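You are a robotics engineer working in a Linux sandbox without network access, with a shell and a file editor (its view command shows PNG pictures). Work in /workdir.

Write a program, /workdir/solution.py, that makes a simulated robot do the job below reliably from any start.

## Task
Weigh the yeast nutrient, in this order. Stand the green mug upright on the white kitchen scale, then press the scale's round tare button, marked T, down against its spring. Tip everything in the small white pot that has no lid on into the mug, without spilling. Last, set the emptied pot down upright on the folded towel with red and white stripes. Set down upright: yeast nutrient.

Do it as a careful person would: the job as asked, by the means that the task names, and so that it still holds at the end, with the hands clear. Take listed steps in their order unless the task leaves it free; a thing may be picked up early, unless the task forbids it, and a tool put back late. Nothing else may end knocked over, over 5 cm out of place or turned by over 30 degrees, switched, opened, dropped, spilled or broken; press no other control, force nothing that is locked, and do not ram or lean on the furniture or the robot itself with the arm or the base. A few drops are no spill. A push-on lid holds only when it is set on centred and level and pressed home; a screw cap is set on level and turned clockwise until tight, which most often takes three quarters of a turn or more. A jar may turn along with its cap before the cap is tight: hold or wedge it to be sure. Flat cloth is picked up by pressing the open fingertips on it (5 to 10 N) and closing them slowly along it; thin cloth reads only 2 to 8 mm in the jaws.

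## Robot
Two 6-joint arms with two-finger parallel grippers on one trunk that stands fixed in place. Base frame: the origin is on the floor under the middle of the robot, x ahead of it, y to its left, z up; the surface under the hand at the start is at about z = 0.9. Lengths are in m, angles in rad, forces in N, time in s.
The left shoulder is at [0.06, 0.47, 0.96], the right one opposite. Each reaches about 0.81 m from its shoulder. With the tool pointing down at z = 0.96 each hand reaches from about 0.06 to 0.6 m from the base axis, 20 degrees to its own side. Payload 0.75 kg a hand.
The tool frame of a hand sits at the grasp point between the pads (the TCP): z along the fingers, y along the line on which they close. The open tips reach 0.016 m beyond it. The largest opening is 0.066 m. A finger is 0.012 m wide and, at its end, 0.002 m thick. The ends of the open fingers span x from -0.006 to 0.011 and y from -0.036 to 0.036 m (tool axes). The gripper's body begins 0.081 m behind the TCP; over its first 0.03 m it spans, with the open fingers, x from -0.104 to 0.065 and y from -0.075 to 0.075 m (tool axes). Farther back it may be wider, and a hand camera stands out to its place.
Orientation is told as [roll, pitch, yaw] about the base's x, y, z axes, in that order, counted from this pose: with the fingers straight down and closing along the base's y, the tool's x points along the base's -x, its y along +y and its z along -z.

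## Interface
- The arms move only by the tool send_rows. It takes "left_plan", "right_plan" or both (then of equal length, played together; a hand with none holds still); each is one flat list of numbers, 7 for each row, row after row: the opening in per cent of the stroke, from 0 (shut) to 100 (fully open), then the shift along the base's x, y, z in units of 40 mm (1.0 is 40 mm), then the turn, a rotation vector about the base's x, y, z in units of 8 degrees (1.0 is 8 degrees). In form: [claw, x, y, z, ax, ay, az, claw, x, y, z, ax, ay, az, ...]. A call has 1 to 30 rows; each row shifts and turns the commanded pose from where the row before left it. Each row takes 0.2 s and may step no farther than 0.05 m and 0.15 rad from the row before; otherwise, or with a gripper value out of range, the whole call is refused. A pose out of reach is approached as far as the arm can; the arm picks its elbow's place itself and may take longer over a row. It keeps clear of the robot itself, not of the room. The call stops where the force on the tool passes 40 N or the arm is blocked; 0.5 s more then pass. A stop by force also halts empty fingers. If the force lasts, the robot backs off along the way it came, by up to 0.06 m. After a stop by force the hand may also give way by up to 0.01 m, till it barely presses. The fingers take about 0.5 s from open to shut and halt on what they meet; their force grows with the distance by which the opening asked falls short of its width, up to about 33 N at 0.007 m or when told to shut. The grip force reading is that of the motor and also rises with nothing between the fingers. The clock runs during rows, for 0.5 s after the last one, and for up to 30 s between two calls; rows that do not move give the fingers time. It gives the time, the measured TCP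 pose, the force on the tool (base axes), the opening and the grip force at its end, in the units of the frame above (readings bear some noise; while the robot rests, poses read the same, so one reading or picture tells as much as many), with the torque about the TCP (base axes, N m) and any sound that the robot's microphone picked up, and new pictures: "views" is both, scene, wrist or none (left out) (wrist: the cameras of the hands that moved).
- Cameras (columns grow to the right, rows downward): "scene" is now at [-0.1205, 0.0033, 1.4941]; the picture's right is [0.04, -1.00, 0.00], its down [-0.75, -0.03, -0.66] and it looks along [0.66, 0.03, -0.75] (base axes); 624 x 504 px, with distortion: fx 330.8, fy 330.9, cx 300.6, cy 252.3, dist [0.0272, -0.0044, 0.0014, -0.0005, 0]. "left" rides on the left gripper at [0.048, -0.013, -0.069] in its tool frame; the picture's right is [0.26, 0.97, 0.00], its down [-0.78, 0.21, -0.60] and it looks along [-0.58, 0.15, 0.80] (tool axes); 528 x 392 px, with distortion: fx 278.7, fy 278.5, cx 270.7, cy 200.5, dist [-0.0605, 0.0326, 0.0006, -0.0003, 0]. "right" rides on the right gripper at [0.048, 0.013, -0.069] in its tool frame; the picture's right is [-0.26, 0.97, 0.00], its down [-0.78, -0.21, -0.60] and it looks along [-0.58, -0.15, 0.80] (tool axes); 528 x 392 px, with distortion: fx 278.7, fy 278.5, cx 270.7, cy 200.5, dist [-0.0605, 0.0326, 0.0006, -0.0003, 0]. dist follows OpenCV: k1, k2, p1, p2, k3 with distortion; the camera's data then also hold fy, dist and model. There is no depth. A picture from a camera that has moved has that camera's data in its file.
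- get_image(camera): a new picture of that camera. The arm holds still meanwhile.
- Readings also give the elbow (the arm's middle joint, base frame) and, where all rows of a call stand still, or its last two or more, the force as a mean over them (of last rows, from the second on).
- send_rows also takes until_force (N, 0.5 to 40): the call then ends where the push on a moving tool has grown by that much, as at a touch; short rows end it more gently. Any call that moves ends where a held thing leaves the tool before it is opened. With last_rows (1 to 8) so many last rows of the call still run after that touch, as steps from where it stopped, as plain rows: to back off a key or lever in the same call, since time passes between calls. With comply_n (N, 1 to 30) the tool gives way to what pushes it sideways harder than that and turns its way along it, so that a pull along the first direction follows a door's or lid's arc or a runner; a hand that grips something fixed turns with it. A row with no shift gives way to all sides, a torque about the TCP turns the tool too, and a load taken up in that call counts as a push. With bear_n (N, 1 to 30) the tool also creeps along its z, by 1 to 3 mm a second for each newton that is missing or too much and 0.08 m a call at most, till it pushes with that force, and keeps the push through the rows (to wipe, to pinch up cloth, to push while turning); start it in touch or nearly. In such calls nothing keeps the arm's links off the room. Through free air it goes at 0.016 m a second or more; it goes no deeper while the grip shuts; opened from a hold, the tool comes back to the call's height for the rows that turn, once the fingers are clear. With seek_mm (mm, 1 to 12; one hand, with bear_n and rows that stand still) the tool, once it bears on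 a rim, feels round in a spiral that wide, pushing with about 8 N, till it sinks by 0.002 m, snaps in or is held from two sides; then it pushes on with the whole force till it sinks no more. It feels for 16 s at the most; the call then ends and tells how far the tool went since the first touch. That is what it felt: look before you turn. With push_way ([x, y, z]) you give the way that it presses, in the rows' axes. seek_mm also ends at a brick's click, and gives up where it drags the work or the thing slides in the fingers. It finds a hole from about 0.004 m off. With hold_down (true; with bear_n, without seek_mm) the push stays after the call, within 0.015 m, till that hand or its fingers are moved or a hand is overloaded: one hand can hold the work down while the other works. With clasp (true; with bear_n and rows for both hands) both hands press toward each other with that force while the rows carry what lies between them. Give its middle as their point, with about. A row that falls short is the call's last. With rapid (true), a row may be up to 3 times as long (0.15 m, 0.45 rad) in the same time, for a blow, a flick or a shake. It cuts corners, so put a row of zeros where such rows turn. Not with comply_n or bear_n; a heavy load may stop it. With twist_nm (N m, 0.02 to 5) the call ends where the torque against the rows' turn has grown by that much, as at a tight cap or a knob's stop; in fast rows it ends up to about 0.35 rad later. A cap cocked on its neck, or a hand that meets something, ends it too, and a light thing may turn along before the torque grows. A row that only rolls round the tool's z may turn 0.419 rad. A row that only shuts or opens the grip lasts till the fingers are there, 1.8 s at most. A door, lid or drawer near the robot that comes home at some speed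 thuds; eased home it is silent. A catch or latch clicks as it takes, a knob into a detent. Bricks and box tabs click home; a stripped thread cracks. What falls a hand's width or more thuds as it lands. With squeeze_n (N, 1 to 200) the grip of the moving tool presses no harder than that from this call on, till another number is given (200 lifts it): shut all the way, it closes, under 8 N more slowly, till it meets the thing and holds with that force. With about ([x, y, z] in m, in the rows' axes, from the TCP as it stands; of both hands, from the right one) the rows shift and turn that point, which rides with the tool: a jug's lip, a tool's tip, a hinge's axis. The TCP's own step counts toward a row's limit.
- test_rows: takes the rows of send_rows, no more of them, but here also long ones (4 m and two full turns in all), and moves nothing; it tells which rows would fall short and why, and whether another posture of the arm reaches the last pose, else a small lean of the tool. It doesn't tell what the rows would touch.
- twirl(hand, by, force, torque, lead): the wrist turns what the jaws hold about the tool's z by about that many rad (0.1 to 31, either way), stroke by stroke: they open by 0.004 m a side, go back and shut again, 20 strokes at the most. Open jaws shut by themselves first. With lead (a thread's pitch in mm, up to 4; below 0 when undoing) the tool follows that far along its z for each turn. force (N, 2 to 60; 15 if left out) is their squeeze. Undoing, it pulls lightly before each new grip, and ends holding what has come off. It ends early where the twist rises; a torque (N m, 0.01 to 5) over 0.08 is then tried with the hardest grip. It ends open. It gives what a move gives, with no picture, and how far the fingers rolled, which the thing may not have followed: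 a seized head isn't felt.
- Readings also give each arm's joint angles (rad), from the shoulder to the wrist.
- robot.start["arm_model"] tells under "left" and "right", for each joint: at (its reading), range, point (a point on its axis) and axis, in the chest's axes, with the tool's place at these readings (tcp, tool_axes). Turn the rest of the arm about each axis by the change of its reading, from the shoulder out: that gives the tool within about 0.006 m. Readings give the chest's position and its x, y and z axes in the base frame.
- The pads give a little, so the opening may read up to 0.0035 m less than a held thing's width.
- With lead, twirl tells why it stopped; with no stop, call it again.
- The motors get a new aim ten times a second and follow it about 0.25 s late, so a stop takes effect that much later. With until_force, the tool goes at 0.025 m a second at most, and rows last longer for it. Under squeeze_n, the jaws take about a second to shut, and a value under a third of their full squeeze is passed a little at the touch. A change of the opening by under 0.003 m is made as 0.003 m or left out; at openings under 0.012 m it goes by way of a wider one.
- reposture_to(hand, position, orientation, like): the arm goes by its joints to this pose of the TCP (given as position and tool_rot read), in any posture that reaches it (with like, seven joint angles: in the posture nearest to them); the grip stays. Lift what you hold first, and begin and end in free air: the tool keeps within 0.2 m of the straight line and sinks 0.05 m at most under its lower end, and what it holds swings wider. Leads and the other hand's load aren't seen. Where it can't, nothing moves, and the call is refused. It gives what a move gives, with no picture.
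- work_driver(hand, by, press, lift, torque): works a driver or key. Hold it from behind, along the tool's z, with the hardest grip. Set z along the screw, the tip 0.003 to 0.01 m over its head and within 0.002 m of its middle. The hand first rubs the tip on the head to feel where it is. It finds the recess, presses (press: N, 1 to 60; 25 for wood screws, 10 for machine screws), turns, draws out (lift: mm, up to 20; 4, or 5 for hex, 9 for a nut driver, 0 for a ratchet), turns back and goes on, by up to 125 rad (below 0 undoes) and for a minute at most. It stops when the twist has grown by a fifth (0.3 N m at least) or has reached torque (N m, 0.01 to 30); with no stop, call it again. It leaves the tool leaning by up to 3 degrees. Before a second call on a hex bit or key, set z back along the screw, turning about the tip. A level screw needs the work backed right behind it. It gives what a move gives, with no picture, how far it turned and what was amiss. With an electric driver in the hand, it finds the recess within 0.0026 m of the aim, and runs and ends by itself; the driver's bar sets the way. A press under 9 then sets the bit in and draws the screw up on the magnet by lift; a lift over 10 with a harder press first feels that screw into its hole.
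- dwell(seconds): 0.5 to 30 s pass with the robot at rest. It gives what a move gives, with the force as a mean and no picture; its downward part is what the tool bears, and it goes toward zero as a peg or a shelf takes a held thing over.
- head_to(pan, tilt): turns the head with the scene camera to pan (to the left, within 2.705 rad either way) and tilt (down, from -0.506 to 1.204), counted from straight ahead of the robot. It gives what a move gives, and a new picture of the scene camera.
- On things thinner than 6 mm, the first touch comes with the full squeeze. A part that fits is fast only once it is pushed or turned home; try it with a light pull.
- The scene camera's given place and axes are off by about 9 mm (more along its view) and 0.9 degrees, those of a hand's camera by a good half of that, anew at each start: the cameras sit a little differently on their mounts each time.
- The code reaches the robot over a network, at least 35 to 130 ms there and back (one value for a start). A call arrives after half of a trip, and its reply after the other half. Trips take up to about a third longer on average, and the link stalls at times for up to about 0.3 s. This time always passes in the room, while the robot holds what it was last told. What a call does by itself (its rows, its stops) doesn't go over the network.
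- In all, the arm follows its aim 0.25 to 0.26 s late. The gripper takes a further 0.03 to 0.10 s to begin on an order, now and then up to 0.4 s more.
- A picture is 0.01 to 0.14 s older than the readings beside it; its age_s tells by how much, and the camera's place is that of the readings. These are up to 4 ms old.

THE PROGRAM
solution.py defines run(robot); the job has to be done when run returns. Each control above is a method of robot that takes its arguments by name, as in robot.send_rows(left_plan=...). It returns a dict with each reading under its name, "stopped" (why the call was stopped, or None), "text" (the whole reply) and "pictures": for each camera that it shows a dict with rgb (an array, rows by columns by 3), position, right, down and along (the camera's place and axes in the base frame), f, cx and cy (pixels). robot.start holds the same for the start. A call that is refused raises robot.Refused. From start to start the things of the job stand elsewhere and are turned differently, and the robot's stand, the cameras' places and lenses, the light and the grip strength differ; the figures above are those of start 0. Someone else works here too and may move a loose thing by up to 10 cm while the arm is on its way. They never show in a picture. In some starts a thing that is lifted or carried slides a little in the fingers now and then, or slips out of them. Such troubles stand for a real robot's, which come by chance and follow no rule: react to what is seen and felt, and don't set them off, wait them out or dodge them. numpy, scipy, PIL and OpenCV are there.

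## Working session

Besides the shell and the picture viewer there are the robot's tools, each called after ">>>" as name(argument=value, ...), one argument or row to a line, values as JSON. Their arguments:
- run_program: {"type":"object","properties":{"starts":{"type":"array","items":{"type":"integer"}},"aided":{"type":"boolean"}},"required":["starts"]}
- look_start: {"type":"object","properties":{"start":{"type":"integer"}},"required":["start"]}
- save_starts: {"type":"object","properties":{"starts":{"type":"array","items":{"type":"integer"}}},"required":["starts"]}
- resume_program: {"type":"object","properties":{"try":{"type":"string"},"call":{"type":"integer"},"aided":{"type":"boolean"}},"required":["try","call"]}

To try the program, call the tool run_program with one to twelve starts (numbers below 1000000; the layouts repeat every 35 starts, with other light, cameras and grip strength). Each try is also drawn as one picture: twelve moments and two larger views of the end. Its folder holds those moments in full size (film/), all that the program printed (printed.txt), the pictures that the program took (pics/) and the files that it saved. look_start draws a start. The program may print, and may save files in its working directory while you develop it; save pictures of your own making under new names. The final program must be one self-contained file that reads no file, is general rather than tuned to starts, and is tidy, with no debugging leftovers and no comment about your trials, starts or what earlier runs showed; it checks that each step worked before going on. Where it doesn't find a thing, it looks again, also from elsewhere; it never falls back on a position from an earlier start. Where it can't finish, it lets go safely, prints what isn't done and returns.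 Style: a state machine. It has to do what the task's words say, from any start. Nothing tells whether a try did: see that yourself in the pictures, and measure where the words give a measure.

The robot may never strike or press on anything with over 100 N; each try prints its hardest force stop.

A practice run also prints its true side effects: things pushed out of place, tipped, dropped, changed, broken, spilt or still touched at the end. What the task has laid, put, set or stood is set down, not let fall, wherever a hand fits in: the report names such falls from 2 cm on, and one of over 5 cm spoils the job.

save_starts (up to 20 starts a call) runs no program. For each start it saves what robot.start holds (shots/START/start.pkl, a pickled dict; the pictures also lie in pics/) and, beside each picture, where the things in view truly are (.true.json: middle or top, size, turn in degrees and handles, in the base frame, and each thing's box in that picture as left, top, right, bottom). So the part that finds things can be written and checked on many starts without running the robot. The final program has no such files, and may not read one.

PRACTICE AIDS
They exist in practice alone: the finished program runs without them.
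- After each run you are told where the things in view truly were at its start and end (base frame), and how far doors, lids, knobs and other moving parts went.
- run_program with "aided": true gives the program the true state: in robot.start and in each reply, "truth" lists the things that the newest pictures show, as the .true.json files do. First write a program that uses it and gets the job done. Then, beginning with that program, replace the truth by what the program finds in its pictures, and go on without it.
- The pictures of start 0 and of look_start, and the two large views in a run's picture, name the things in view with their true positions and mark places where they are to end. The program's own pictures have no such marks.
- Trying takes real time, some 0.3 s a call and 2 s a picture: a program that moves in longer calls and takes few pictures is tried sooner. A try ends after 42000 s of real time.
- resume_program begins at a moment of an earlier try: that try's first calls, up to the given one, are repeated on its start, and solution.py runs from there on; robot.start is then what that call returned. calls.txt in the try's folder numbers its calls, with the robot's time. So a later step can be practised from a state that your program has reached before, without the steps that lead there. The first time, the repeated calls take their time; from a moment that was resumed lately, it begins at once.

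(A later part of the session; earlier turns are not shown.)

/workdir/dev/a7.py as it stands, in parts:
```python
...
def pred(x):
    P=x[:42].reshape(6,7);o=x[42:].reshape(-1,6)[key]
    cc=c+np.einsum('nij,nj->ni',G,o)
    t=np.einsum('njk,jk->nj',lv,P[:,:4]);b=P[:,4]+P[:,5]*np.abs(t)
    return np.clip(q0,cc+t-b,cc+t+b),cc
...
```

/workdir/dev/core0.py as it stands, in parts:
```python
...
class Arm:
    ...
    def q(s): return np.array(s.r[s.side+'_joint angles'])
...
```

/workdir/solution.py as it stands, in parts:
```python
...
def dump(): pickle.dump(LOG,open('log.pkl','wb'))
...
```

View /workdir/dev/z.png

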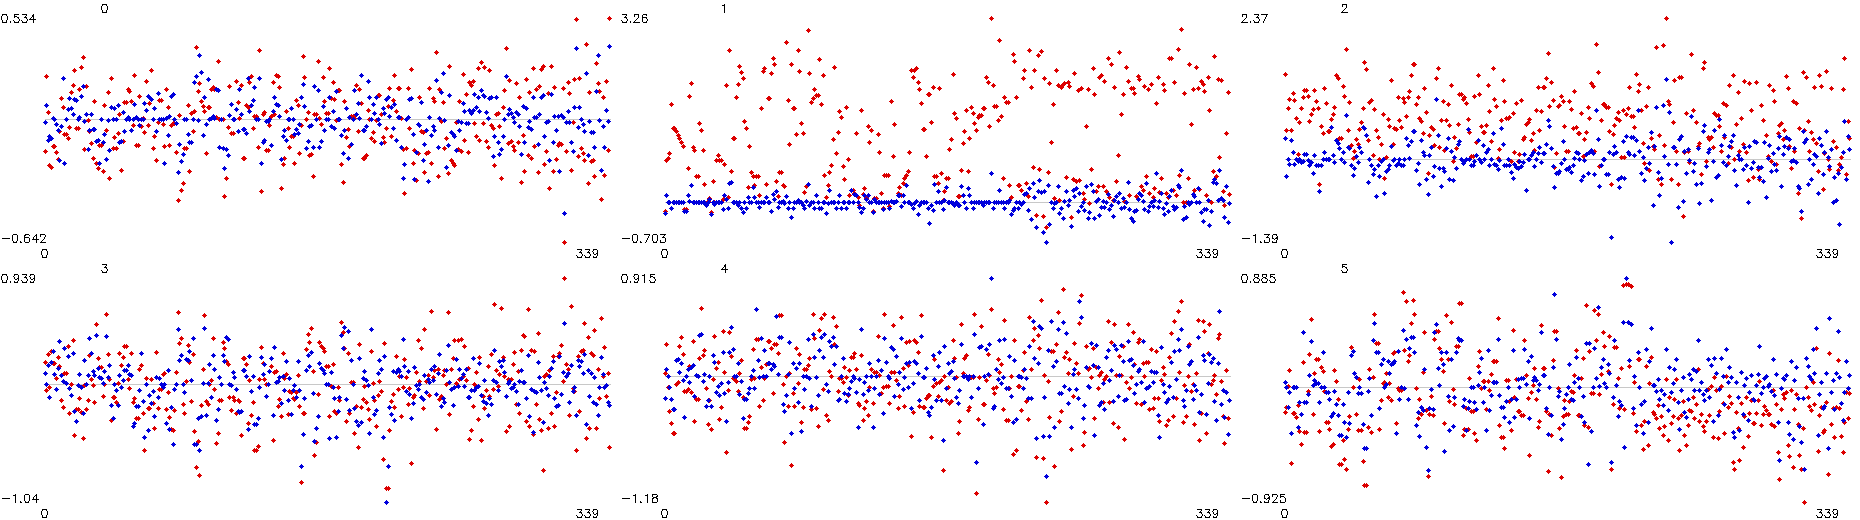

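```bash
cd /workdir/dev; cat > p1_geom.py <<'E'
import cv2
import numpy as np
from scipy.optimize import least_squares
from scipy.spatial.transform import Rotation

# ---------------------------------------------------------------- geometry

COUNTER = 0.9
UP = np.array([0.0, 0.0, 1.0])
TOOL_DOWN = np.diag([-1.0, 1.0, -1.0])
rad = np.radians


def rotation(vector):
    return Rotation.from_rotvec(np.asarray(vector, float)).as_matrix()


def turn_of(matrix):
    return Rotation.from_matrix(matrix).as_rotvec()


def about_y(angle):
    c, s = np.cos(angle), np.sin(angle)
    return np.array([[c, 0, s], [0, 1, 0], [-s, 0, c]])


def about_z(angle):
    c, s = np.cos(angle), np.sin(angle)
    return np.array([[c, -s, 0], [s, c, 0], [0, 0, 1]])


def wrap(angle):
    return (angle + np.pi) % (2 * np.pi) - np.pi


def heading(azimuth):
    return np.array([np.cos(azimuth), np.sin(azimuth), 0.0])


def bearing(vector):
    return float(np.arctan2(vector[1], vector[0]))


def at_height(point, z):
    return np.array([point[0], point[1], z])


def apart(a, b):
    """Distance of two points in the plan."""
    return float(np.hypot(a[0] - b[0], a[1] - b[1]))


def aim(azimuth, pitch, roll=0.0):
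    """Tool axes that point along an azimuth, pitched below the horizon and rolled about themselves."""
    return about_z(azimuth) @ about_y(pitch + np.pi / 2) @ about_z(roll)


class Failure(Exception):
    """A step could not be done."""


# ---------------------------------------------------------------- kinematics

class Chain:
    """One arm's links. Joints: waist, shoulder, elbow, forearm roll, wrist pitch, wrist roll."""

    USED = [0, 1, 3, 4, 5, 6]
    UPPER = np.array([0.0597, 0.0, 0.3])
    FORE, HAND = 0.3, 0.1996

    def __init__(self, side, start):
        model = start["arm_model"][side]
        self.sign = 1 if side == "right" else -1
        self.shoulder = np.array(start["chest position"]) + model["point"][1]
        self.limits = np.array(model["range"])[self.USED]

    def links(self, q):
        """Elbow, wrist and TCP, and the axes of the forearm and the tool."""
        upper = about_z(self.sign * q[0]) @ about_y(q[1])
        fore = upper @ about_y(q[2])
        tool = fore @ about_z(self.sign * q[3]) @ about_y(q[4]) @ about_z(self.sign * q[5])
        elbow = self.shoulder + upper @ self.UPPER
        wrist = elbow + self.FORE * fore[:, 2]
        return elbow, wrist, wrist + self.HAND * tool[:, 2], fore, tool

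    def forward(self, q):
        _, _, tcp, _, tool = self.links(q)
        return tcp, tool

    def inverse(self, tcp, tool):
        """Joint angles with the elbow up and the wrist bent the positive way; None if out of reach."""
        wrist = tcp - self.HAND * tool[:, 2] - self.shoulder
        out, upper = np.hypot(wrist[0], wrist[1]), np.linalg.norm(self.UPPER)
        cosine = (wrist @ wrist - upper ** 2 - self.FORE ** 2) / (2 * upper * self.FORE)
        if abs(cosine) > 1:
            return None
        bend, crank = np.arccos(cosine), np.arctan2(self.UPPER[0], self.UPPER[2])
        lean = np.arctan2(out, wrist[2]) - np.arctan2(self.FORE * np.sin(bend), upper + self.FORE * cosine)
        waist = bearing(wrist)
        m = (about_z(waist) @ about_y(lean + bend)).T @ tool
        return np.array([self.sign * waist, lean - crank, bend + crank,
                         self.sign * np.arctan2(m[1, 2], m[0, 2]), np.arccos(np.clip(m[2, 2], -1, 1)),
                         self.sign * np.arctan2(m[2, 1], -m[2, 0])])

    def comfortable(self, q):
        """Whether a posture keeps off the joints' ends, full stretch and the straight wrist."""
        return (q is not None and q[2] > 0.62 and q[4] > 0.26
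                and bool(np.all(q > self.limits[:, 0] + 0.16) and np.all(q < self.limits[:, 1] - 0.16)))

    def give(self, q, load):
        """How far gravity pulls each joint beyond its command, and the half width of its friction band."""
        elbow, wrist, tcp, _, _ = self.links(q)
        out = heading(self.sign * q[0])
        upper, fore, hand = (elbow - self.shoulder) @ out, (wrist - elbow) @ out, (tcp - wrist) @ out
        shoulder_sag = 0.058 * upper + 0.0445 * fore + 0.009 * hand + 0.003 * load * (upper + fore + hand)
        elbow_sag = 0.024 * fore + 0.038 * hand + 0.005 * load * (fore + hand)
        sag = np.array([0.0, shoulder_sag, elbow_sag, 0.0, 0.0, 0.0])
        band = np.array([0.0026, 0.0074 + 0.54 * abs(shoulder_sag), 0.007, 0.003, 0.004, 0.003])
        return sag, band


# ---------------------------------------------------------------- pictures

class View:
    """A picture with its lens, its place and its axes (columns: right, down, along)."""

    def __init__(self, picture):
        self.rgb = np.ascontiguousarray(picture["rgb"])
        self.focal = np.array([picture["f"], picture.get("fy", picture["f"])], float)
        self.centre = np.array([picture["cx"], picture["cy"]], float)
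        self.dist = np.array(picture.get("dist", np.zeros(5)), float)
        self.place = np.array(picture["position"], float)
        self.axes = Rotation.from_matrix(
            np.array([picture["right"], picture["down"], picture["along"]], float).T).as_matrix()
        self.hidden = np.zeros(self.rgb.shape[:2], np.uint8)

    def project(self, points):
        """Pixels of points of the base frame, and which of them lie in the picture."""
        local = (np.asarray(points, float) - self.place) @ self.axes
        depth = np.maximum(local[..., 2], 0.005)
        x, y = local[..., 0] / depth, local[..., 1] / depth
        r2 = x * x + y * y
        k1, k2, p1, p2, _ = self.dist
        capped = np.minimum(r2, 3.0)
        gain = 1 + capped * (k1 + k2 * capped)
        u = self.focal[0] * (x * gain + 2 * p1 * x * y + p2 * (r2 + 2 * x * x)) + self.centre[0]
        v = self.focal[1] * (y * gain + 2 * p2 * x * y + p1 * (r2 + 2 * y * y)) + self.centre[1]
        rows, columns = self.hidden.shape
        inside = (local[..., 2] > 0.005) & (r2 < 3.0) & (u > 2) & (v > 2) & (u < columns - 3) & (v < rows - 3)
        return np.stack([u, v], -1), inside

    def rays(self, pixels):
        """Directions of pixels in the camera's own axes."""
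        lens = np.array([[self.focal[0], 0, self.centre[0]], [0, self.focal[1], self.centre[1]], [0, 0, 1]])
        flat = cv2.undistortPoints(np.asarray(pixels, float).reshape(-1, 1, 2), lens, self.dist)[:, 0]
        return np.c_[flat, np.ones(len(flat))]

    def sample(self, image, points):
        """Values of an image of this view at points of the base frame, and which of them are seen."""
        pixels, inside = self.project(points)
        flat = np.clip(pixels.reshape(-1, 2), -9, 9999).astype(np.float32)
        count = len(flat)
        table = np.resize(flat, (-(-count // 512), 512, 2))
        values = cv2.remap(image, table, None, cv2.INTER_LINEAR).reshape(-1, *image.shape[2:])[:count]
        hidden = cv2.remap(self.hidden, table, None, cv2.INTER_NEAREST).ravel()[:count]
        return values.reshape(inside.shape + image.shape[2:]), inside & (hidden == 0).reshape(inside.shape)


def plan_grid(low, high, step, z):
    """Points of a level rectangle; the first index runs along x, the second along y."""
    x, y = np.meshgrid(np.arange(low[0], high[0], step), np.arange(low[1], high[1], step), indexing="ij")
    return np.stack([x, y, np.full_like(x, z)], -1)


def meet_plane(place, directions, z):
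    return place + directions * ((z - place[..., 2:]) / directions[..., 2:])


E
cat > p2_calib.py <<'E'
# ---------------------------------------------------------------- calibration

class Calibration:
    """Finds the joints' offsets and the hand cameras' mounts from pictures of the speckled counter.

    A speck that two pictures show has to come out at one place on the counter from both.
    """

    ARM_SPREAD = np.r_[rad([1.5, 1.0, 1.0, 3.0, 3.0, 4.0]), [0.004] * 3, rad([0.5] * 3)]
    SHOT_SPREAD = np.r_[[0.0005] * 3, rad([0.1] * 3)]
    SPECK_SPREAD = 0.0005

    def __init__(self):
        self.shots, self.matches = [], []

    @staticmethod
    def specks(view):
        """SIFT features of the counter, seen from straight above: places, descriptors and rays."""
        grid = plan_grid((0.2, -0.45), (0.75, 0.45), 0.001, COUNTER)
        rgb, seen = view.sample(view.rgb, grid)
        grey = cv2.cvtColor(rgb, cv2.COLOR_RGB2GRAY).astype(np.float32)
        detail = grey - cv2.GaussianBlur(grey, (0, 0), 8)
        contrast = np.sqrt(cv2.GaussianBlur(detail ** 2, (0, 0), 8))
        colour = cv2.GaussianBlur((rgb.max(2) - rgb.min(2)).astype(np.float32), (0, 0), 3)
        near = ((grid - view.place) ** 2).sum(-1) < 0.9 * (view.place[2] - COUNTER)
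        usable = cv2.erode((seen & near & (colour < 28) & (contrast > 2.5)).astype(np.uint8), np.ones((9, 9)))
        even = np.clip(128 + 40 * detail / (contrast + 2), 0, 255).astype(np.uint8)
        sift = cv2.SIFT_create()
        keys = sorted(sift.detect(even, usable), key=lambda k: -k.response)[:1500]
        if len(keys) < 20:
            return None
        keys, descriptors = sift.compute(even, keys)
        places = grid[0, 0] + 0.001 * np.array([[k.pt[1] - 0.25, k.pt[0] - 0.25, 0] for k in keys])
        return places[:, :2], descriptors, view.rays(view.project(places)[0])

    def add(self, arm, view):
        specks = self.specks(view)
        if specks is None:
            return
        places, descriptors, rays = specks
        for index, (_, _, (other_places, other_descriptors, other_rays)) in enumerate(self.shots):
            pairs = cv2.BFMatcher().knnMatch(descriptors, other_descriptors, 2)
            pairs = np.array([(a.queryIdx, a.trainIdx) for a, b in pairs if a.distance < 0.8 * b.distance], int)
            pairs = pairs.reshape(-1, 2)
            pairs = pairs[np.linalg.norm(places[pairs[:, 0]] - other_places[pairs[:, 1]], axis=1) < 0.08]
            if len(pairs) < 15:
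                continue
            _, agree = cv2.findHomography(1000 * places[pairs[:, 0]], 1000 * other_places[pairs[:, 1]],
                                          cv2.RANSAC, 1.2)
            pairs = pairs[agree.ravel() > 0] if agree is not None else pairs[:0]
            if len(pairs) >= 15:
                pairs = pairs[np.linspace(0, len(pairs) - 1, min(len(pairs), 30)).astype(int)]
                self.matches.append((len(self.shots), index, rays[pairs[:, 0]], other_rays[pairs[:, 1]]))
        self.shots.append((arm, arm.read.copy(), specks))

    def linked(self, arm):
        """How many of an arm's pictures share specks with another picture."""
        return sum(self.shots[i][0] is arm for i in {i for match in self.matches for i in match[:2]})

    def solve(self):
        """Sets the errors of every arm that has pictures; gives the specks' median misfit."""
        arms = list(dict.fromkeys(shot[0] for shot in self.shots))
        first = np.concatenate([np.full(len(m[2]), m[0]) for m in self.matches])
        second = np.concatenate([np.full(len(m[2]), m[1]) for m in self.matches])
        rays = [np.concatenate([m[k] for m in self.matches]) for k in (2, 3)]
        size = 12 * len(arms)

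        def misfit(x):
            errors = x[:size].reshape(-1, 12) * self.ARM_SPREAD
            noise = x[size:].reshape(-1, 6) * self.SHOT_SPREAD
            poses = [arm.camera(joints, errors[arms.index(arm)]) for arm, joints, _ in self.shots]
            places = np.array([pose[0] for pose in poses]) + noise[:, :3]
            axes = rotation(noise[:, 3:]) @ np.array([pose[1] for pose in poses])
            a, b = (meet_plane(places[k], np.einsum("nij,nj->ni", axes[k], r), COUNTER)
                    for k, r in zip((first, second), rays))
            return (a - b)[:, :2].ravel() / self.SPECK_SPREAD

        x = np.zeros(size + 6 * len(self.shots))
        for width in (60, 20, 6, 2, 1.5, 1.5):
            now = misfit(x)
            slope = np.array([(misfit(x + 1e-3 * unit) - now) / 1e-3 for unit in np.eye(len(x))])
            weighted = slope / (1 + (now / width) ** 2)
            x -= np.linalg.solve(weighted @ slope.T + np.eye(len(x)), weighted @ now + x)
        for arm, errors in zip(arms, x[:size].reshape(-1, 12)):
            arm.errors = errors * self.ARM_SPREAD
        return float(np.median(np.abs(misfit(x)))) * self.SPECK_SPREAD


E
cat > t_cal.py <<'E'
import pickle,time,sys
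exec(open('p1_geom.py').read()+open('p2_calib.py').read())
np.set_printoptions(precision=2,suppress=True,linewidth=170)
class A:
    def __init__(s,side,start):
        s.side=side;s.chain=Chain(side,start);s.errors=np.zeros(12)
        v=View(start['pictures'][side]);p,R=s.chain.forward(np.array(start[side+'_joint angles'])[Chain.USED])
        s.mount=(R.T@(v.place-p),R.T@v.axes)
    def camera(s,q,e):
        p,R=s.chain.forward(q+e[:6]);return p+R@(s.mount[0]+e[6:9]),R@rotation(e[9:])@s.mount[1]
for run in ['004_start0','004_start35','004_start70']:
    L=pickle.load(open(f'../runs/{run}/log.pkl','rb'))
    arms={s:A(s,L[0]) for s in('left','right')};D=[d for d in L if d['tag']=='view']
    ref=None
    for sel in [range(0,44,2),[1,5,9,13,17,21,23,27,31,35,39,43],[0,4,8,12,16,20,22,26,30,34,38,42],[2,8,14,20,24,30,36,42]]:
        t=time.time();c=Calibration()
        for k in sel:
            d=D[k];a=arms[d['side']];a.read=np.array(d[a.side+'_joint angles'])[Chain.USED];c.add(a,View(d['pictures'][a.side]))
        t1=time.time();m=c.solve()
        W=[(s,arms[s].chain.inverse(np.array(p),aim(*o))) for s,p,o in [('left',[0.45,0.2,0.98],(-0.6,1.1)),('left',[0.53,0.0,1.0],(-0.8,0.8)),('right',[0.34,-0.05,0.93],(0.9,1.2)),('right',[0.3,-0.18,0.93],(0.3,0.6)),('right',[0.45,-0.03,1.06],(0.4,0.1,-2.5))]]
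        P=np.array([arms[s].chain.forward(q+arms[s].errors[:6])[0] for s,q in W])
        if ref is None: ref=P;print(run,[ (np.degrees(a.errors[:6]),a.errors[6:9]*1000,np.degrees(a.errors[9:])) for a in arms.values()])
        print(len(sel),len(c.matches),f'{m*1000:.2f} {t1-t:.1f}s {time.time()-t1:.1f}s',((P-ref)*1000).round(1).tolist())
E
python3 t_cal.py
```

```text
004_start0 [(array([ 1.42, -0.4 ,  0.35, -2.44, -1.67,  4.99]), array([-7.67,  6.53, 26.89]), array([ 0.14, -0.59, -0.14])), (array([-0.34, -0.1 ,  0.25,  0.56, -0.02, -0.9 ]), array([-5.75, -5.32, 20.16]), array([0.  , 0.19, 0.03]))]
22 219 0.14 7.2s 1.3s [[0.0, 0.0, 0.0], [0.0, 0.0, 0.0], [0.0, 0.0, 0.0], [0.0, 0.0, 0.0], [0.0, 0.0, 0.0]]
12 65 0.13 3.1s 0.3s [[1.2, 0.8, -0.2], [1.7, 1.1, -0.4], [0.7, 0.3, -1.0], [0.0, 0.6, -0.8], [0.3, 0.6, -1.4]]
12 64 0.13 3.1s 0.4s [[2.2, 0.1, -0.7], [2.3, 0.5, -1.4], [1.1, 0.1, -0.7], [0.6, 0.5, -0.4], [0.9, 0.2, -0.8]]
8 26 0.12 1.9s 0.2s [[1.2, -1.8, -0.5], [0.2, -1.8, -1.3], [-0.2, -1.4, 0.8], [0.1, -1.3, 0.7], [-0.1, -1.3, 1.3]]
004_start35 [(array([ 1.24, -0.09, -0.07, -2.19, -1.58,  3.54]), array([-5.74, -0.22, 29.67]), array([-0.65, -0.3 , -0.03])), (array([-0.56, -0.09,  0.29,  0.59, -0.07, -1.21]), array([-6.89, -0.92, 25.5 ]), array([ 0.09,  0.2 , -0.03]))]
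22 214 0.16 8.3s 1.3s [[0.0, 0.0, 0.0], [0.0, 0.0, 0.0], [0.0, 0.0, 0.0], [0.0, 0.0, 0.0], [0.0, 0.0, 0.0]]
12 64 0.15 3.7s 0.4s [[0.0, 0.4, -1.2], [0.2, 0.1, -1.4], [-0.2, 0.8, -0.5], [-0.3, 1.1, -0.2], [-0.5, 1.3, -0.5]]
12 65 0.16 3.5s 0.4s [[1.3, -0.2, -0.8], [1.2, -0.1, -1.4], [0.4, 0.1, -0.7], [0.1, 0.5, -0.3], [0.1, 0.6, -0.7]]
8 26 0.14 2.2s 0.2s [[0.2, -0.2, -1.2], [0.1, -0.4, -1.6], [-0.4, 0.4, -0.2], [-0.0, 0.6, 0.2], [-0.3, 0.7, 0.1]]
004_start70 [(array([ 1.41, -0.4 ,  0.21, -2.44, -1.58,  4.46]), array([-4.84,  1.08, 18.02]), array([-0.43,  0.08, -0.07])), (array([-0.39, -0.08,  0.25,  0.53, -0.02, -1.38]), array([-5.67, -0.67, 19.97]), array([-0.12,  0.32, -0.03]))]
22 222 0.15 8.1s 1.4s [[0.0, 0.0, 0.0], [0.0, 0.0, 0.0], [0.0, 0.0, 0.0], [0.0, 0.0, 0.0], [0.0, 0.0, 0.0]]
12 65 0.15 3.3s 0.4s [[1.4, 1.0, -0.7], [2.0, 1.2, -1.0], [1.4, 0.7, -0.5], [1.0, 1.1, -0.1], [1.3, 0.5, -0.5]]
12 65 0.15 3.3s 0.4s [[0.8, -0.3, -0.6], [0.6, -0.3, -1.2], [0.0, -0.3, -1.0], [-0.6, -0.4, -1.2], [-0.4, 0.1, -1.7]]
8 28 0.16 2.0s 0.2s [[0.6, -2.2, -0.1], [-0.7, -2.3, -0.8], [-0.2, -2.6, 1.0], [0.2, -3.0, 0.5], [0.3, -3.0, 1.3]]
```

```bash
cd /workdir/dev; python3 - <<'E'
s=open('p2_calib.py').read()
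s=s.replace("""            return (a - b)[:, :2].ravel() / self.SPECK_SPREAD
""","""            ranges = np.linalg.norm(a - places[first], axis=1) + np.linalg.norm(b - places[second], axis=1)
            return ((a - b)[:, :2] / ranges[:, None]).ravel() / self.SPECK_SPREAD
""").replace("SPECK_SPREAD = 0.0005","SPECK_SPREAD = 0.001").replace("gives the specks' median misfit.","gives the specks' median misfit as an angle.")
open('p2_calib.py','w').write(s)
E
python3 t_cal.py | grep -A1 start | cut -c1-260
cat > design.py <<'E'
import pickle
exec(open('p1_geom.py').read()+open('p2_calib.py').read())
np.set_printoptions(precision=2,suppress=True,linewidth=170)
S=pickle.load(open('../shots/0/start.pkl','rb'))
src=open('t_cal.py').read();exec(src[src.index('class A'):src.index('for run')])
arms=[A('left',S),A('right',S)];views=[View(S['pictures'][a.side]) for a in arms]
G=plan_grid((0.36,-0.4),(0.7,0.32),0.045,0.9).reshape(-1,3)
G=G[~((abs(G[:,0]-0.48)<0.13)&(abs(G[:,1]-0.02)<0.1))&~((abs(G[:,0]-0.55)<0.09)&(abs(G[:,1]+0.21)<0.09))&~((G[:,0]>0.62)&(G[:,1]<-0.3))]
n=len(G)
def info(k,q):
    a=arms[k];v=views[k]
    def f(x,dG=0):
        p,R=a.camera(q,x[:12]*Calibration.ARM_SPREAD);z=x[12:]*Calibration.SHOT_SPREAD
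        v.place=p+z[:3];v.axes=rotation(z[3:])@R;return v.project(G+dG)
    u,ok=f(np.zeros(18));ok&=((u[:,1]<160)|((u[:,0]>170)&(u[:,0]<350)))&(((G-v.place)**2).sum(1)<0.9*(v.place[2]-0.9))
    if ok.sum()<14: return None
    idx=np.flatnonzero(ok);J=np.zeros((len(idx),2,24+2*n+6))
    for i in range(18): J[:,:,12*k+i if i<12 else 24+2*n+i-12]=(f(np.eye(18)[i]*1e-3)[0]-u)[ok]/1e-3
    for c in range(2): J[np.arange(len(idx)),:,24+2*idx+c]=(f(np.zeros(18),np.eye(3)[c]*1e-6)[0]-u)[ok]/1e-6*0.001
    J=J.reshape(-1,J.shape[2])/0.5;H=J.T@J;m=24+2*n
    return H[:m,:m]-H[:m,m:]@np.linalg.solve(H[m:,m:]+np.eye(6),H[m:,:m])
W=[(0,[0.45,0.2,0.98],(-0.6,1.1)),(0,[0.53,0.0,1.0],(-0.8,0.8)),(1,[0.34,-0.05,0.93],(0.9,1.2)),(1,[0.3,-0.18,0.93],(0.3,0.6)),(1,[0.45,-0.03,1.06],(0.4,0.1,-2.5))]
T=[]
for k,p,o in W:
    a=arms[k];q=a.chain.inverse(np.array(p),aim(*o));J=np.zeros((3,24))
    for i in range(6): J[:,12*k+i]=(a.chain.forward(q+np.eye(6)[i]*1e-5)[0]-p)/1e-5*Calibration.ARM_SPREAD[i]*1000
    T.append(J)
for k in range(2): J=np.zeros((3,24));J[:,12*k+6:12*k+9]=np.eye(3)*4;T.append(J)
T=np.vstack(T)
H0=np.diag(np.r_[np.ones(24),np.full(2*n,1e-5)])
def sig(H): return np.sqrt(np.diag(T@np.linalg.inv(H)[:24,:24]@T.T))
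rng=np.random.default_rng(0);C=[]
box=np.array([[x,y,z] for x in(-0.104,0.065) for y in(-0.075,0.075) for z in(-0.081,-0.2)]+[[0,0,0.016]])
while len(C)<260:
    q=np.round(rng.uniform([0.2,-0.4,0.65,-1.3,0.5,-2.0],[1.2,0.6,1.9,1.3,2.0,2.0]),1)
    p,R=arms[1].chain.forward(q);B=p+box@R.T
    if B[:,2].min()<1.07 or B[:,0].max()>0.56 or B[:,1].min()<-0.5 or p[1]>0.0 or B[:,2].max()>1.42 or p[0]<0.25: continue
    a,b=info(0,q),info(1,q)
    if a is None or b is None: continue
    C.append((q,a+b))
for N in (5,6):
    sel=list(range(N))
    for it in range(4):
        for s in range(N):
            H=H0+sum(C[i][1] for j,i in enumerate(sel) if j!=s)
            sel[s]=int(np.argmin([(sig(H+c[1])**2).sum() for c in C]))
    print(sig(H0+sum(C[i][1] for i in sel)).reshape(-1,3).round(1).tolist())
    for i in sorted(sel,key=lambda i:C[i][0][5]): p,R=arms[1].chain.forward(C[i][0]);print(C[i][0].tolist(),p,R[:,2])
E
time python3 design.py
```

```text
004_start0 [(array([ 1.3 ,  0.07, -0.17, -2.39, -1.66,  4.78]), array([-0.36,  5.42,  3.39]), array([ 0.14, -0.58, -0.14])), (array([-0.44, -0.06,  0.23,  0.5 , -0.04, -0.93]), array([ 1.38, -3.74, -1.99]), array([-0.  ,  0.2 ,  0.04]))]
22 219 0.23 9.7s 2.5s [[0.0, 0.0, 0.0], [0.0, 0.0, 0.0], [0.0, 0.0, 0.0], [0.0, 0.0, 0.0], [0.0, 0.0, 0.0]]
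--
004_start35 [(array([ 1.21,  0.2 , -0.28, -2.28, -1.68,  3.62]), array([ 2.66, -2.38,  3.17]), array([-0.64, -0.27, -0.03])), (array([-0.55,  0.01,  0.21,  0.51, -0.07, -1.26]), array([1.12, 1.28, 0.95]), array([ 0.09,  0.21, -0.03]))]
22 214 0.26 10.6s 1.9s [[0.0, 0.0, 0.0], [0.0, 0.0, 0.0], [0.0, 0.0, 0.0], [0.0, 0.0, 0.0], [0.0, 0.0, 0.0]]
--
004_start70 [(array([ 1.3 ,  0.05, -0.25, -2.39, -1.6 ,  4.3 ]), array([ 3.41, -0.79, -8.86]), array([-0.43,  0.08, -0.07])), (array([-0.48, -0.07,  0.28,  0.49, -0.06, -1.41]), array([ 2.19,  1.61, -4.17]), array([-0.13,  0.32, -0.04]))]
22 222 0.25 10.5s 2.2s [[0.0, 0.0, 0.0], [0.0, 0.0, 0.0], [0.0, 0.0, 0.0], [0.0, 0.0, 0.0], [0.0, 0.0, 0.0]]
[[0.7, 0.7, 0.4], [0.7, 0.8, 0.7], [0.6, 0.8, 0.5], [0.5, 1.0, 0.4], [0.7, 0.9, 0.6], [0.6, 0.7, 0.6], [0.6, 0.6, 0.7]]
[0.3, -0.4, 1.9, 0.1, 1.2, -1.3] [ 0.36 -0.36  1.1 ] [ 0.38  0.22 -0.9 ]
[1.2, 0.6, 0.7, -1.1, 1.5, -1.1] [ 0.42 -0.03  1.17] [ 0.9  -0.15 -0.42]
[0.9, 0.0, 1.6, 1.0, 0.6, 0.2] [ 0.31 -0.    1.19] [ 0.14  0.93 -0.33]
[0.3, 0.2, 1.3, 0.9, 1.5, 1.6] [ 0.43 -0.19  1.14] [-0.12  0.78 -0.61]
[1.0, 0.2, 1.3, -0.4, 1.4, 1.7] [ 0.38 -0.12  1.09] [ 0.45 -0.01 -0.89]
[[0.6, 0.6, 0.4], [0.6, 0.7, 0.6], [0.6, 0.6, 0.5], [0.5, 0.8, 0.4], [0.6, 0.7, 0.6], [0.5, 0.6, 0.6], [0.5, 0.6, 0.6]]
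[0.8, 0.5, 0.8, -0.2, 1.4, -1.8] [ 0.48 -0.09  1.1 ] [ 0.43  0.17 -0.89]
[0.3, -0.4, 1.9, 0.1, 1.2, -1.3] [ 0.36 -0.36  1.1 ] [ 0.38  0.22 -0.9 ]
[1.2, -0.1, 1.8, -1.2, 1.3, -1.3] [ 0.36 -0.19  1.15] [ 0.92 -0.12 -0.38]
[0.9, 0.0, 1.6, 1.0, 0.6, 0.2] [ 0.31 -0.    1.19] [ 0.14  0.93 -0.33]
[1.0, 0.5, 0.8, -0.7, 1.9, 1.1] [ 0.41 -0.15  1.12] [ 0.45 -0.43 -0.78]
[0.3, 0.2, 1.3, 0.9, 1.5, 1.6] [ 0.43 -0.19  1.14] [-0.12  0.78 -0.61]
real	0m12.248s
user	0m22.231s
sys	0m1.395s
```

```bash
cd /workdir/dev; cat > p3_arm.py <<'E'
# ---------------------------------------------------------------- arms

def eased(count):
    """Fractions of a move that starts and ends softly."""
    t = np.arange(1, count + 1) / count
    return t * t * (3 - 2 * t)


class Halted(Failure):
    """The robot ended a move by itself."""


class Arm:
    """Moves one arm to true poses, making up for its joints' offsets, sag and friction."""

    STROKE = 0.066

    def __init__(self, robot, side):
        self.robot, self.side = robot, side
        self.chain = Chain(side, robot.start)
        self.errors = np.zeros(12)
        self.trim = np.zeros((2, 6))
        self.load = 0.0
        self.opening = self.STROKE
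        self.note(robot.start)
        self.home = self.read.copy()
        self.command = self.read - 0.8 * self.chain.give(self.read, 0.0)[0]
        view = View(robot.start["pictures"][side])
        tcp, tool = self.chain.forward(self.read)
        self.mount = tool.T @ (view.place - tcp), tool.T @ view.axes

    def note(self, reply):
        self.read = np.array(reply[self.side + "_joint angles"], float)[Chain.USED]
        self.width = reply[self.side + "_grip_width"]
        self.force = np.array(reply[self.side + "_force"], float)

    @property
    def posture(self):
        return self.read + self.errors[:6]

    @property
    def tcp(self):
        return self.chain.forward(self.posture)[0]

    @property
    def tool(self):
        return self.chain.forward(self.posture)[1]

    def camera(self, read, errors):
        tcp, tool = self.chain.forward(read + errors[:6])
        return tcp + tool @ (self.mount[0] + errors[6:9]), tool @ rotation(errors[9:]) @ self.mount[1]

    def look(self):
        """A picture of the hand's camera from its true place."""
        reply = self.send([self.command], views="wrist") if False else self.robot.get_image(camera=self.side)
        self.note(reply)
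        view = View(reply["pictures"][self.side])
        view.place, view.axes = self.camera(self.read, self.errors)
        return view

    def send(self, commands, **options):
        """Plays joint commands as rows, one or more for each."""
        rows = []
        for command in commands:
            (p0, r0), (p1, r1) = self.chain.forward(self.command), self.chain.forward(command)
            shift, turn = p1 - p0, turn_of(r1 @ r0.T)
            parts = 1 + int(max(np.linalg.norm(shift) / 0.049, np.linalg.norm(turn) / 0.148))
            rows += parts * [[100 * self.opening / self.STROKE, *(shift / parts / 0.04), *(turn / parts / rad(8))]]
            self.command = command
        for first in range(0, len(rows), 30):
            plan = [float(x) for row in rows[first:first + 30] for x in row]
            reply = self.robot.send_rows(**{self.side + "_plan": plan}, **options)
            self.note(reply)
            if reply["stopped"]:
                self.command = self.read.copy()
                raise Halted(f"the {self.side} arm stopped: {reply['stopped']}")
        return reply

    def follow(self, postures, learn=True, rest=1):
        """Goes through true postures, each joint's command leading it by the width of its friction."""
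        at, command, ways, commands = self.read.copy(), self.command, np.zeros(6), []
        goals = np.array(postures) - self.errors[:6]
        for index, goal in enumerate(goals):
            sag, band = self.chain.give(goal, self.load)
            way = np.sign(goal - at) * (np.abs(goal - at) > 0.0009)
            ways = np.where(way != 0, way, ways)
            lead = ways * band - sag + np.where(ways > 0, self.trim[0], self.trim[1])
            if index == 0:
                ahead = goals[min(2, len(goals) - 1)] - at
                first = np.sign(ahead) * (np.abs(ahead) > 0.0009)
                command = np.where(first != 0, at + first * band - sag
                                   + np.where(first > 0, self.trim[0], self.trim[1]), command)
                commands.append(command)
            at = np.where(way != 0, goal, at)
            command = np.where(ways != 0, at + lead, command)
            commands.append(command)
        self.send(commands + rest * [command])
        if learn:
            for row, way in enumerate((1, -1)):
                self.trim[row] = np.clip(self.trim[row] + 0.6 * (ways == way) * (at - self.read), -0.02, 0.02)

    def solve(self, tcp, tool):
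        posture = self.chain.inverse(np.asarray(tcp, float), tool)
        if posture is None:
            raise Failure(f"the {self.side} arm cannot reach {np.round(tcp, 3)}")
        return posture

    def swing(self, posture, pace=0.04):
        """Goes to a posture by the joints."""
        start = self.posture
        way = np.linalg.norm(self.chain.forward(posture)[0] - self.tcp)
        count = int(np.ceil(1.5 * max(way / pace, np.abs(posture - start).max() / 0.14))) + 1
        self.follow([start + (posture - start) * t for t in eased(count)], learn=False)

    def line(self, tcp, tool=None, pace=0.02, learn=True):
        """Goes to a pose on a straight line; pace is the longest step of a row."""
        p0, r0 = self.tcp, self.tool
        turn = np.zeros(3) if tool is None else turn_of(tool @ r0.T)
        count = int(np.ceil(1.5 * max(np.linalg.norm(tcp - p0) / pace, np.linalg.norm(turn) / (4 * pace)))) + 1
        self.follow([self.solve(p0 + (tcp - p0) * t, rotation(turn * t) @ r0) for t in eased(count)], learn)

    def reach(self, tcp, tool, pace=0.02, within=0.0015):
        """Goes to a pose on a straight line and corrects till it is there."""
        for _ in range(4):
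            self.line(tcp, tool, pace)
            if np.linalg.norm(self.tcp - tcp) < within:
                break

    def grip(self, opening, rows=3, **options):
        self.opening = opening
        self.send(rows * [self.command], **options)


E
cat > wrap.py <<'E'


# ---- development wrapper
import pickle as _pickle, traceback as _tb
np.set_printoptions(precision=4,suppress=True,linewidth=200)
_LOG=[];_TR=open('trace.txt','w');_VIEWS=[]
def dbg(*a): print(*a,file=_TR,flush=True)
class _Robot:
    def __init__(s,r): s._r=r;s.start=r.start;s.Refused=r.Refused;s.n=0;s.last=r.start
    def __getattr__(s,name):
        f=getattr(s._r,name)
        def call(**kw):
            r=f(**kw);s.n+=1;s.last=r
            _LOG.append(dict({k:v for k,v in r.items() if k!='pictures'},call=name,args=kw,n=s.n))
            extra=[l for l in r['text'].split('\n') if not l.startswith(('time','left_','right_','chest','head pan','left joints','right joints','truth'))]
            if r.get('stopped') or extra: dbg(f'  #{s.n} t={r["time"]} {name} STOP={r.get("stopped")}',[e[:200] for e in extra])
            return r
        return call
_look=Arm.look
def _look2(self,*a,**k):
    v=_look(self,*a,**k);_keep(v,self.side,self.robot,self);return v
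def _keep(v,side,robot,arm=None):
    _VIEWS.append(dict(side=side,n=robot.n,t=robot.last['time'],state=_STATE[0],view={k:x for k,x in v.__dict__.items() if k in('rgb','focal','centre','dist','place','axes')},truth=robot.last.get('truth'),**({} if arm is None else dict(tcp=arm.tcp,tool=arm.tool,width=arm.width,read=arm.read,errors=arm.errors.copy()))))
_STATE=['']
Arm.look=_look2
_line=Arm.line
def _line2(self,tcp,tool=None,*a,**k):
    try: _line(self,tcp,tool,*a,**k)
    finally: dbg(f'  #{self.robot.n} t={self.robot.last["time"]} {self.side[0]} line {np.round(tcp,4)} err {((self.tcp-tcp)*1000).round(1)} rot {np.degrees(np.linalg.norm(turn_of(tool@self.tool.T))) if tool is not None else 0:.1f} F {self.force} w {self.width} q {self.read.round(2)}')
Arm.line=_line2
if 'Job' in globals():
    _scene=Job.scene
    def _scene2(self,*a,**k):
        v=_scene(self,*a,**k);_keep(v,'scene',self.robot);return v
    Job.scene=_scene2
    for _n in getattr(Job,'STATES',()):
        def _mk(n,f):
            def g(self):
                _STATE[0]=n;dbg(f'== {n} #{self.robot.n} t={self.robot.last["time"]}')
                try: return f(self)
                except Failure as e: dbg('  FAIL',e);raise
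            g.__name__=n
            return g
        setattr(Job,_n,_mk(_n,getattr(Job,_n)))
_run=run
def run(robot):
    try: _run(_Robot(robot))
    except Exception: dbg(_tb.format_exc());raise
    finally:
        _pickle.dump(dict(log=_LOG,views=_VIEWS,start={k:v for k,v in robot.start.items()}),open('log.pkl','wb'));_TR.flush()
E
cat > e4.py <<'E'
POSTURES=[[0.3,-0.4,1.9,0.1,1.2,-1.3],[1.2,0.6,0.7,-1.1,1.5,-1.1],[0.9,0.0,1.6,1.0,0.6,0.2],[1.0,0.2,1.3,-0.4,1.4,1.7],[0.3,0.2,1.3,0.9,1.5,1.6]]
def calibrate(arms):
    c=Calibration()
    for a in arms:
        for q in POSTURES:
            a.swing(np.array(q));c.add(a,a.look())
        a.swing(a.home)
    m=c.solve()
    dbg('calib',m,len(c.matches),[c.linked(a) for a in arms])
    for a in arms: dbg(np.degrees(a.errors[:6]),a.errors[6:9]*1000,np.degrees(a.errors[9:]))
def scene(robot):
    r=robot.get_image(camera='scene');v=View(r['pictures']['scene']);_keep(v,'scene',robot)
    T={t['name']:t for t in r['truth']}
    dbg({n:(T[n]['centre'],T[n].get('tilt'),T[n].get('yaw'),T[n].get('now')) for n in ('mug','yeast nutrient pot','kitchen scale tare button') if n in T})
def run(robot):
    T={t['name']:t for t in robot.start['truth']}
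    L,R=Arm(robot,'left'),Arm(robot,'right')
    robot.head_to(pan=0.0,tilt=0.8)
    calibrate([L,R])
    mug=np.array(T['mug']['centre']);pan=np.array(T['kitchen scale pan']['top']);hy=rad(T['mug']['yaw'])
    az=bearing(mug-L.chain.shoulder);az2=bearing(pan-L.chain.shoulder)
    side=max((1,-1),key=lambda s:abs(wrap(az+s*np.pi/2-hy)))
    for pitch in rad(np.arange(70,30,-2.5)):
        if L.chain.comfortable(L.chain.inverse(at_height(pan,1.025)+0.037*heading(az2+side*np.pi/2),aim(az2,pitch))): break
    dbg('pitch',np.degrees(pitch),side)
    tool=aim(az,pitch);g=at_height(mug,0.995-0.01)+0.037*heading(az+side*np.pi/2)
    L.opening=0.04
    L.swing(L.solve(g-0.09*tool[:,2],tool));L.look()
    L.reach(g-0.04*tool[:,2],tool);L.look()
    L.reach(g,tool,0.01);L.look()
    L.grip(0.0,5);dbg('w',L.width,L.force);L.look();scene(robot)
    L.load=3.0
    L.reach(g+[0,0,0.035],tool,0.01);L.look();scene(robot)
    tool2=aim(az2,pitch);g2=at_height(pan,g[2]+0.018)+0.037*heading(az2+side*np.pi/2)
    L.reach(g2+[0,0,0.017],tool2,0.02);L.look();scene(robot)
    for dz in (0.008,0.004,0.0,-0.004,-0.008):
        L.line(g2+[0,0,dz],tool2,0.005,learn=False);scene(robot)
    L.look()
    L.load=0
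    L.grip(0.025,4);scene(robot)
    L.line(g2-0.06*tool2[:,2],tool2,0.01);L.look();scene(robot)
    L.line(L.tcp+[0,0,0.04],tool2)
    L.swing(L.home)
    b=np.array(T['kitchen scale tare button']['handles'][0]);az=bearing(b-R.chain.shoulder)
    tool=aim(az,rad(68));g=b-0.016*tool[:,2]
    R.opening=0
    R.swing(R.solve(g+[0,0,0.1],tool));R.look()
    R.reach(g+[0,0,0.04],tool);R.look()
    R.reach(g+[0,0,0.008],tool,0.01);R.look()
    q=R.posture
    for dz in np.arange(0.004,-0.03,-0.004):
        des=R.solve(g+[0,0,dz],tool)-R.errors[:6];sag,band=R.chain.give(des,0)
        R.send([des-sag+band*np.sign(des+R.errors[:6]-q)]*3)
        dbg(round(dz,3),((R.tcp-g)*1000).round(1),R.force);scene(robot)
        if R.force[2]>25: break
    R.look()
    R.line(g+[0,0,0.04],tool,learn=False);R.look();scene(robot)
E
cat p1_geom.py p2_calib.py p3_arm.py e4.py wrap.py > ../solution.py
```

```text
(no output)
```

>>> run_program(
  starts=[0,12],
  aided=true,
)

```text
start 0: the program crashed; ended at 6 s after 3 calls; force stops 0; side effects: none; picture: runs/006_start0/film.png
truly, at the start (base frame, m): mug middle [0.489, 0.173, 0.947], turned -172.0 degrees; kitchen scale pan top [0.448, 0.0, 0.918], turned -90.0 degrees; kitchen scale tare button middle [0.344, -0.055, 0.919], slid to -0.0 (shut 0.0, open 0.002); yeast nutrient pot middle [0.292, -0.18, 0.93], turned -114.0 degrees; folded tea towel middle [0.531, -0.204, 0.908], turned 109.0 degrees; tea towel middle [0.45, 0.432, 0.903], its own corners [[0.275, 0.534, 0.901], [0.278, 0.529, 0.903], [0.284, 0.531, 0.904], [0.289, 0.531, 0.906]], 26% lying open; induction plate heat dial middle [0.619, -0.55, 0.937], turned to 210.0 degrees (shut 210.0, open 0.0)
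truly, at the end (base frame, m): mug middle [0.489, 0.173, 0.947], turned -172.0 degrees; kitchen scale pan top [0.448, 0.0, 0.918], turned -90.0 degrees; kitchen scale tare button middle [0.344, -0.055, 0.919], slid to -0.0 (shut 0.0, open 0.002); yeast nutrient pot middle [0.292, -0.18, 0.93], turned -114.0 degrees; folded tea towel middle [0.531, -0.204, 0.908], turned 109.0 degrees; tea towel middle [0.45, 0.432, 0.903], its own corners [[0.275, 0.534, 0.901], [0.278, 0.529, 0.903], [0.284, 0.531, 0.904], [0.289, 0.531, 0.906]], 26% lying open; measuring jug middle [0.7, 0.315, 0.972], turned -90.0 degrees; induction plate heat dial middle [0.619, -0.55, 0.937], turned to 210.0 degrees (shut 210.0, open 0.0); kitchen scale middle [0.43, 0.0, 0.909], turned -90.0 degrees
truly, parts that move: kitchen scale tare button slides from 0 (shut) to 2 (open) mm: -0 at the start, -0 to -0 on the way, -0 at the end; induction plate heat dial turns from 210 (shut) to 0 (open) degrees: 210 at the start, 210 to 210 on the way, 210 at the end
Traceback (most recent call last):
  File "solution.py", line 504, in run
    try: _run(_Robot(robot))
         ~~~~^^^^^^^^^^^^^^^
  File "solution.py", line 419, in run
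    calibrate([L,R])
    ~~~~~~~~~^^^^^^^
  File "solution.py", line 406, in calibrate
    a.swing(np.array(q));c.add(a,a.look())
                                 ~~~~~~^^
  File "solution.py", line 478, in _look2
    v=_look(self,*a,**k);_keep(v,self.side,self.robot,self);return v
  File "solution.py", line 322, in look
    reply = self.send([self.command], views="wrist") if False else self.robot.get_image(camera=self.side)
                                                                   ~~~~~~~~~~~~~~~~~~~~^^^^^^^^^^^^^^^^^^
  File "solution.py", line 473, in call
    if r.get('stopped') or extra: dbg(f'  #{s.n} t={r["time"]} {name} STOP={r.get("stopped")}',[e[:200] for e in extra])
                                                    ~^^^^^^^^
KeyError: 'time'

start 12: the program crashed; ended at 7 s after 3 calls; force stops 0; side effects: none; picture: runs/006_start12/film.png
truly, at the start (base frame, m): mug middle [0.578, 0.162, 0.947], turned -79.0 degrees; kitchen scale pan top [0.548, 0.0, 0.918], turned -90.0 degrees; kitchen scale tare button middle [0.444, -0.055, 0.919], slid to -0.0 (shut 0.0, open 0.002); yeast nutrient pot middle [0.359, -0.189, 0.93], turned -137.0 degrees; folded tea towel middle [0.576, -0.266, 0.908], turned -26.0 degrees; tea towel middle [0.55, 0.432, 0.903], its own corners [[0.375, 0.534, 0.901], [0.378, 0.529, 0.903], [0.384, 0.531, 0.904], [0.389, 0.531, 0.906]], 26% lying open
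truly, at the end (base frame, m): mug middle [0.578, 0.162, 0.947], turned -79.0 degrees; kitchen scale pan top [0.548, 0.0, 0.918], turned -90.0 degrees; kitchen scale tare button middle [0.444, -0.055, 0.919], slid to -0.0 (shut 0.0, open 0.002); yeast nutrient pot middle [0.359, -0.189, 0.93], turned -137.0 degrees; folded tea towel middle [0.576, -0.266, 0.908], turned -26.0 degrees; tea towel middle [0.55, 0.432, 0.903], its own corners [[0.375, 0.534, 0.901], [0.378, 0.529, 0.903], [0.384, 0.531, 0.904], [0.389, 0.531, 0.906]], 26% lying open; kitchen scale middle [0.53, 0.0, 0.909], turned -90.0 degrees
truly, parts that move: kitchen scale tare button slides from 0 (shut) to 2 (open) mm: -0 at the start, -0 to -0 on the way, -0 at the end
Traceback (most recent call last):
  File "solution.py", line 504, in run
    try: _run(_Robot(robot))
         ~~~~^^^^^^^^^^^^^^^
  File "solution.py", line 419, in run
    calibrate([L,R])
    ~~~~~~~~~^^^^^^^
  File "solution.py", line 406, in calibrate
    a.swing(np.array(q));c.add(a,a.look())
                                 ~~~~~~^^
  File "solution.py", line 478, in _look2
    v=_look(self,*a,**k);_keep(v,self.side,self.robot,self);return v
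  File "solution.py", line 322, in look
    reply = self.send([self.command], views="wrist") if False else self.robot.get_image(camera=self.side)
                                                                   ~~~~~~~~~~~~~~~~~~~~^^^^^^^^^^^^^^^^^^
  File "solution.py", line 473, in call
    if r.get('stopped') or extra: dbg(f'  #{s.n} t={r["time"]} {name} STOP={r.get("stopped")}',[e[:200] for e in extra])
                                                    ~^^^^^^^^
KeyError: 'time'
```

```bash
cd /workdir/dev; python3 - <<'E'
s=open('p3_arm.py').read()
s=s.replace('''        reply = self.send([self.command], views="wrist") if False else self.robot.get_image(camera=self.side)
        self.note(reply)
        view = View(reply["pictures"][self.side])
''','''        view = View(self.send([self.command], views="wrist")["pictures"][self.side])
''')
open('p3_arm.py','w').write(s)
s=open('wrap.py').read()
s=s.replace("s.n+=1;s.last=r","s.n+=1;s.last=dict(s.last,**r)").replace("""t={r["time"]} {name}""","""t={s.last["time"]} {name}""").replace("if r.get('stopped') or extra:","if r.get('stopped') or (extra and name!='get_image'):")
s=s.replace("    except Exception: dbg(_tb.format_exc());raise","    except Exception: dbg(_tb.format_exc());print('EXC',_tb.format_exc()[-300:])")
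open('wrap.py','w').write(s)
E
cat p1_geom.py p2_calib.py p3_arm.py e4.py wrap.py > ../solution.py
```

```text
(no output)
```

>>> run_program(
  starts=[12],
  aided=true,
)

```text
start 12: the program ran to its end; ended at 165 s after 95 calls; force stops 0; side effects: none; picture: runs/007_start12/film.png
truly, at the start (base frame, m): mug middle [0.578, 0.162, 0.947], turned -79.0 degrees; kitchen scale pan top [0.548, 0.0, 0.918], turned -90.0 degrees; kitchen scale tare button middle [0.444, -0.055, 0.919], slid to -0.0 (shut 0.0, open 0.002); yeast nutrient pot middle [0.359, -0.189, 0.93], turned -137.0 degrees; folded tea towel middle [0.576, -0.266, 0.908], turned -26.0 degrees; tea towel middle [0.55, 0.432, 0.903], its own corners [[0.375, 0.534, 0.901], [0.378, 0.529, 0.903], [0.384, 0.531, 0.904], [0.389, 0.531, 0.906]], 26% lying open
truly, at the end (base frame, m): mug middle [0.54, 0.208, 0.947], turned -76.0 degrees; kitchen scale pan top [0.548, 0.0, 0.918], turned -90.0 degrees; kitchen scale tare button middle [0.444, -0.055, 0.919], slid to -0.0 (shut 0.0, open 0.002); yeast nutrient pot middle [0.359, -0.189, 0.93], turned -137.0 degrees; folded tea towel middle [0.576, -0.266, 0.908], turned -26.0 degrees; kitchen scale middle [0.53, 0.0, 0.909], turned -90.0 degrees; narrow top drawer middle [0.56, -0.2, 0.748], slid to 0.0 (shut 0.0, open 0.42); tea towel middle [0.55, 0.432, 0.903], its own corners [[0.375, 0.534, 0.901], [0.378, 0.529, 0.903], [0.384, 0.531, 0.904], [0.389, 0.531, 0.906]], 26% lying open; kettle switch middle [0.828, 0.066, 0.938], turned to 0.0 degrees (shut 0.0, open 14.0)
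truly, parts that move: kitchen scale tare button slides from 0 (shut) to 2 (open) mm: -0 at the start, -0 to 2 on the way, -0 at the end; narrow top drawer slides from 0 (shut) to 420 (open) mm: 0 at the start, 0 to 0 on the way, 0 at the end; induction plate heat dial turns from 210 (shut) to 0 (open) degrees: 210 at the start, 210 to 210 on the way, 210 at the end; kettle switch turns from 0 (shut) to 14 (open) degrees: 0 at the start, 0 to 0 on the way, 0 at the end; kettle lid turns from 0 (shut) to 82 (open) degrees: -0 at the start, -0 to -0 on the way, -0 at the end
```

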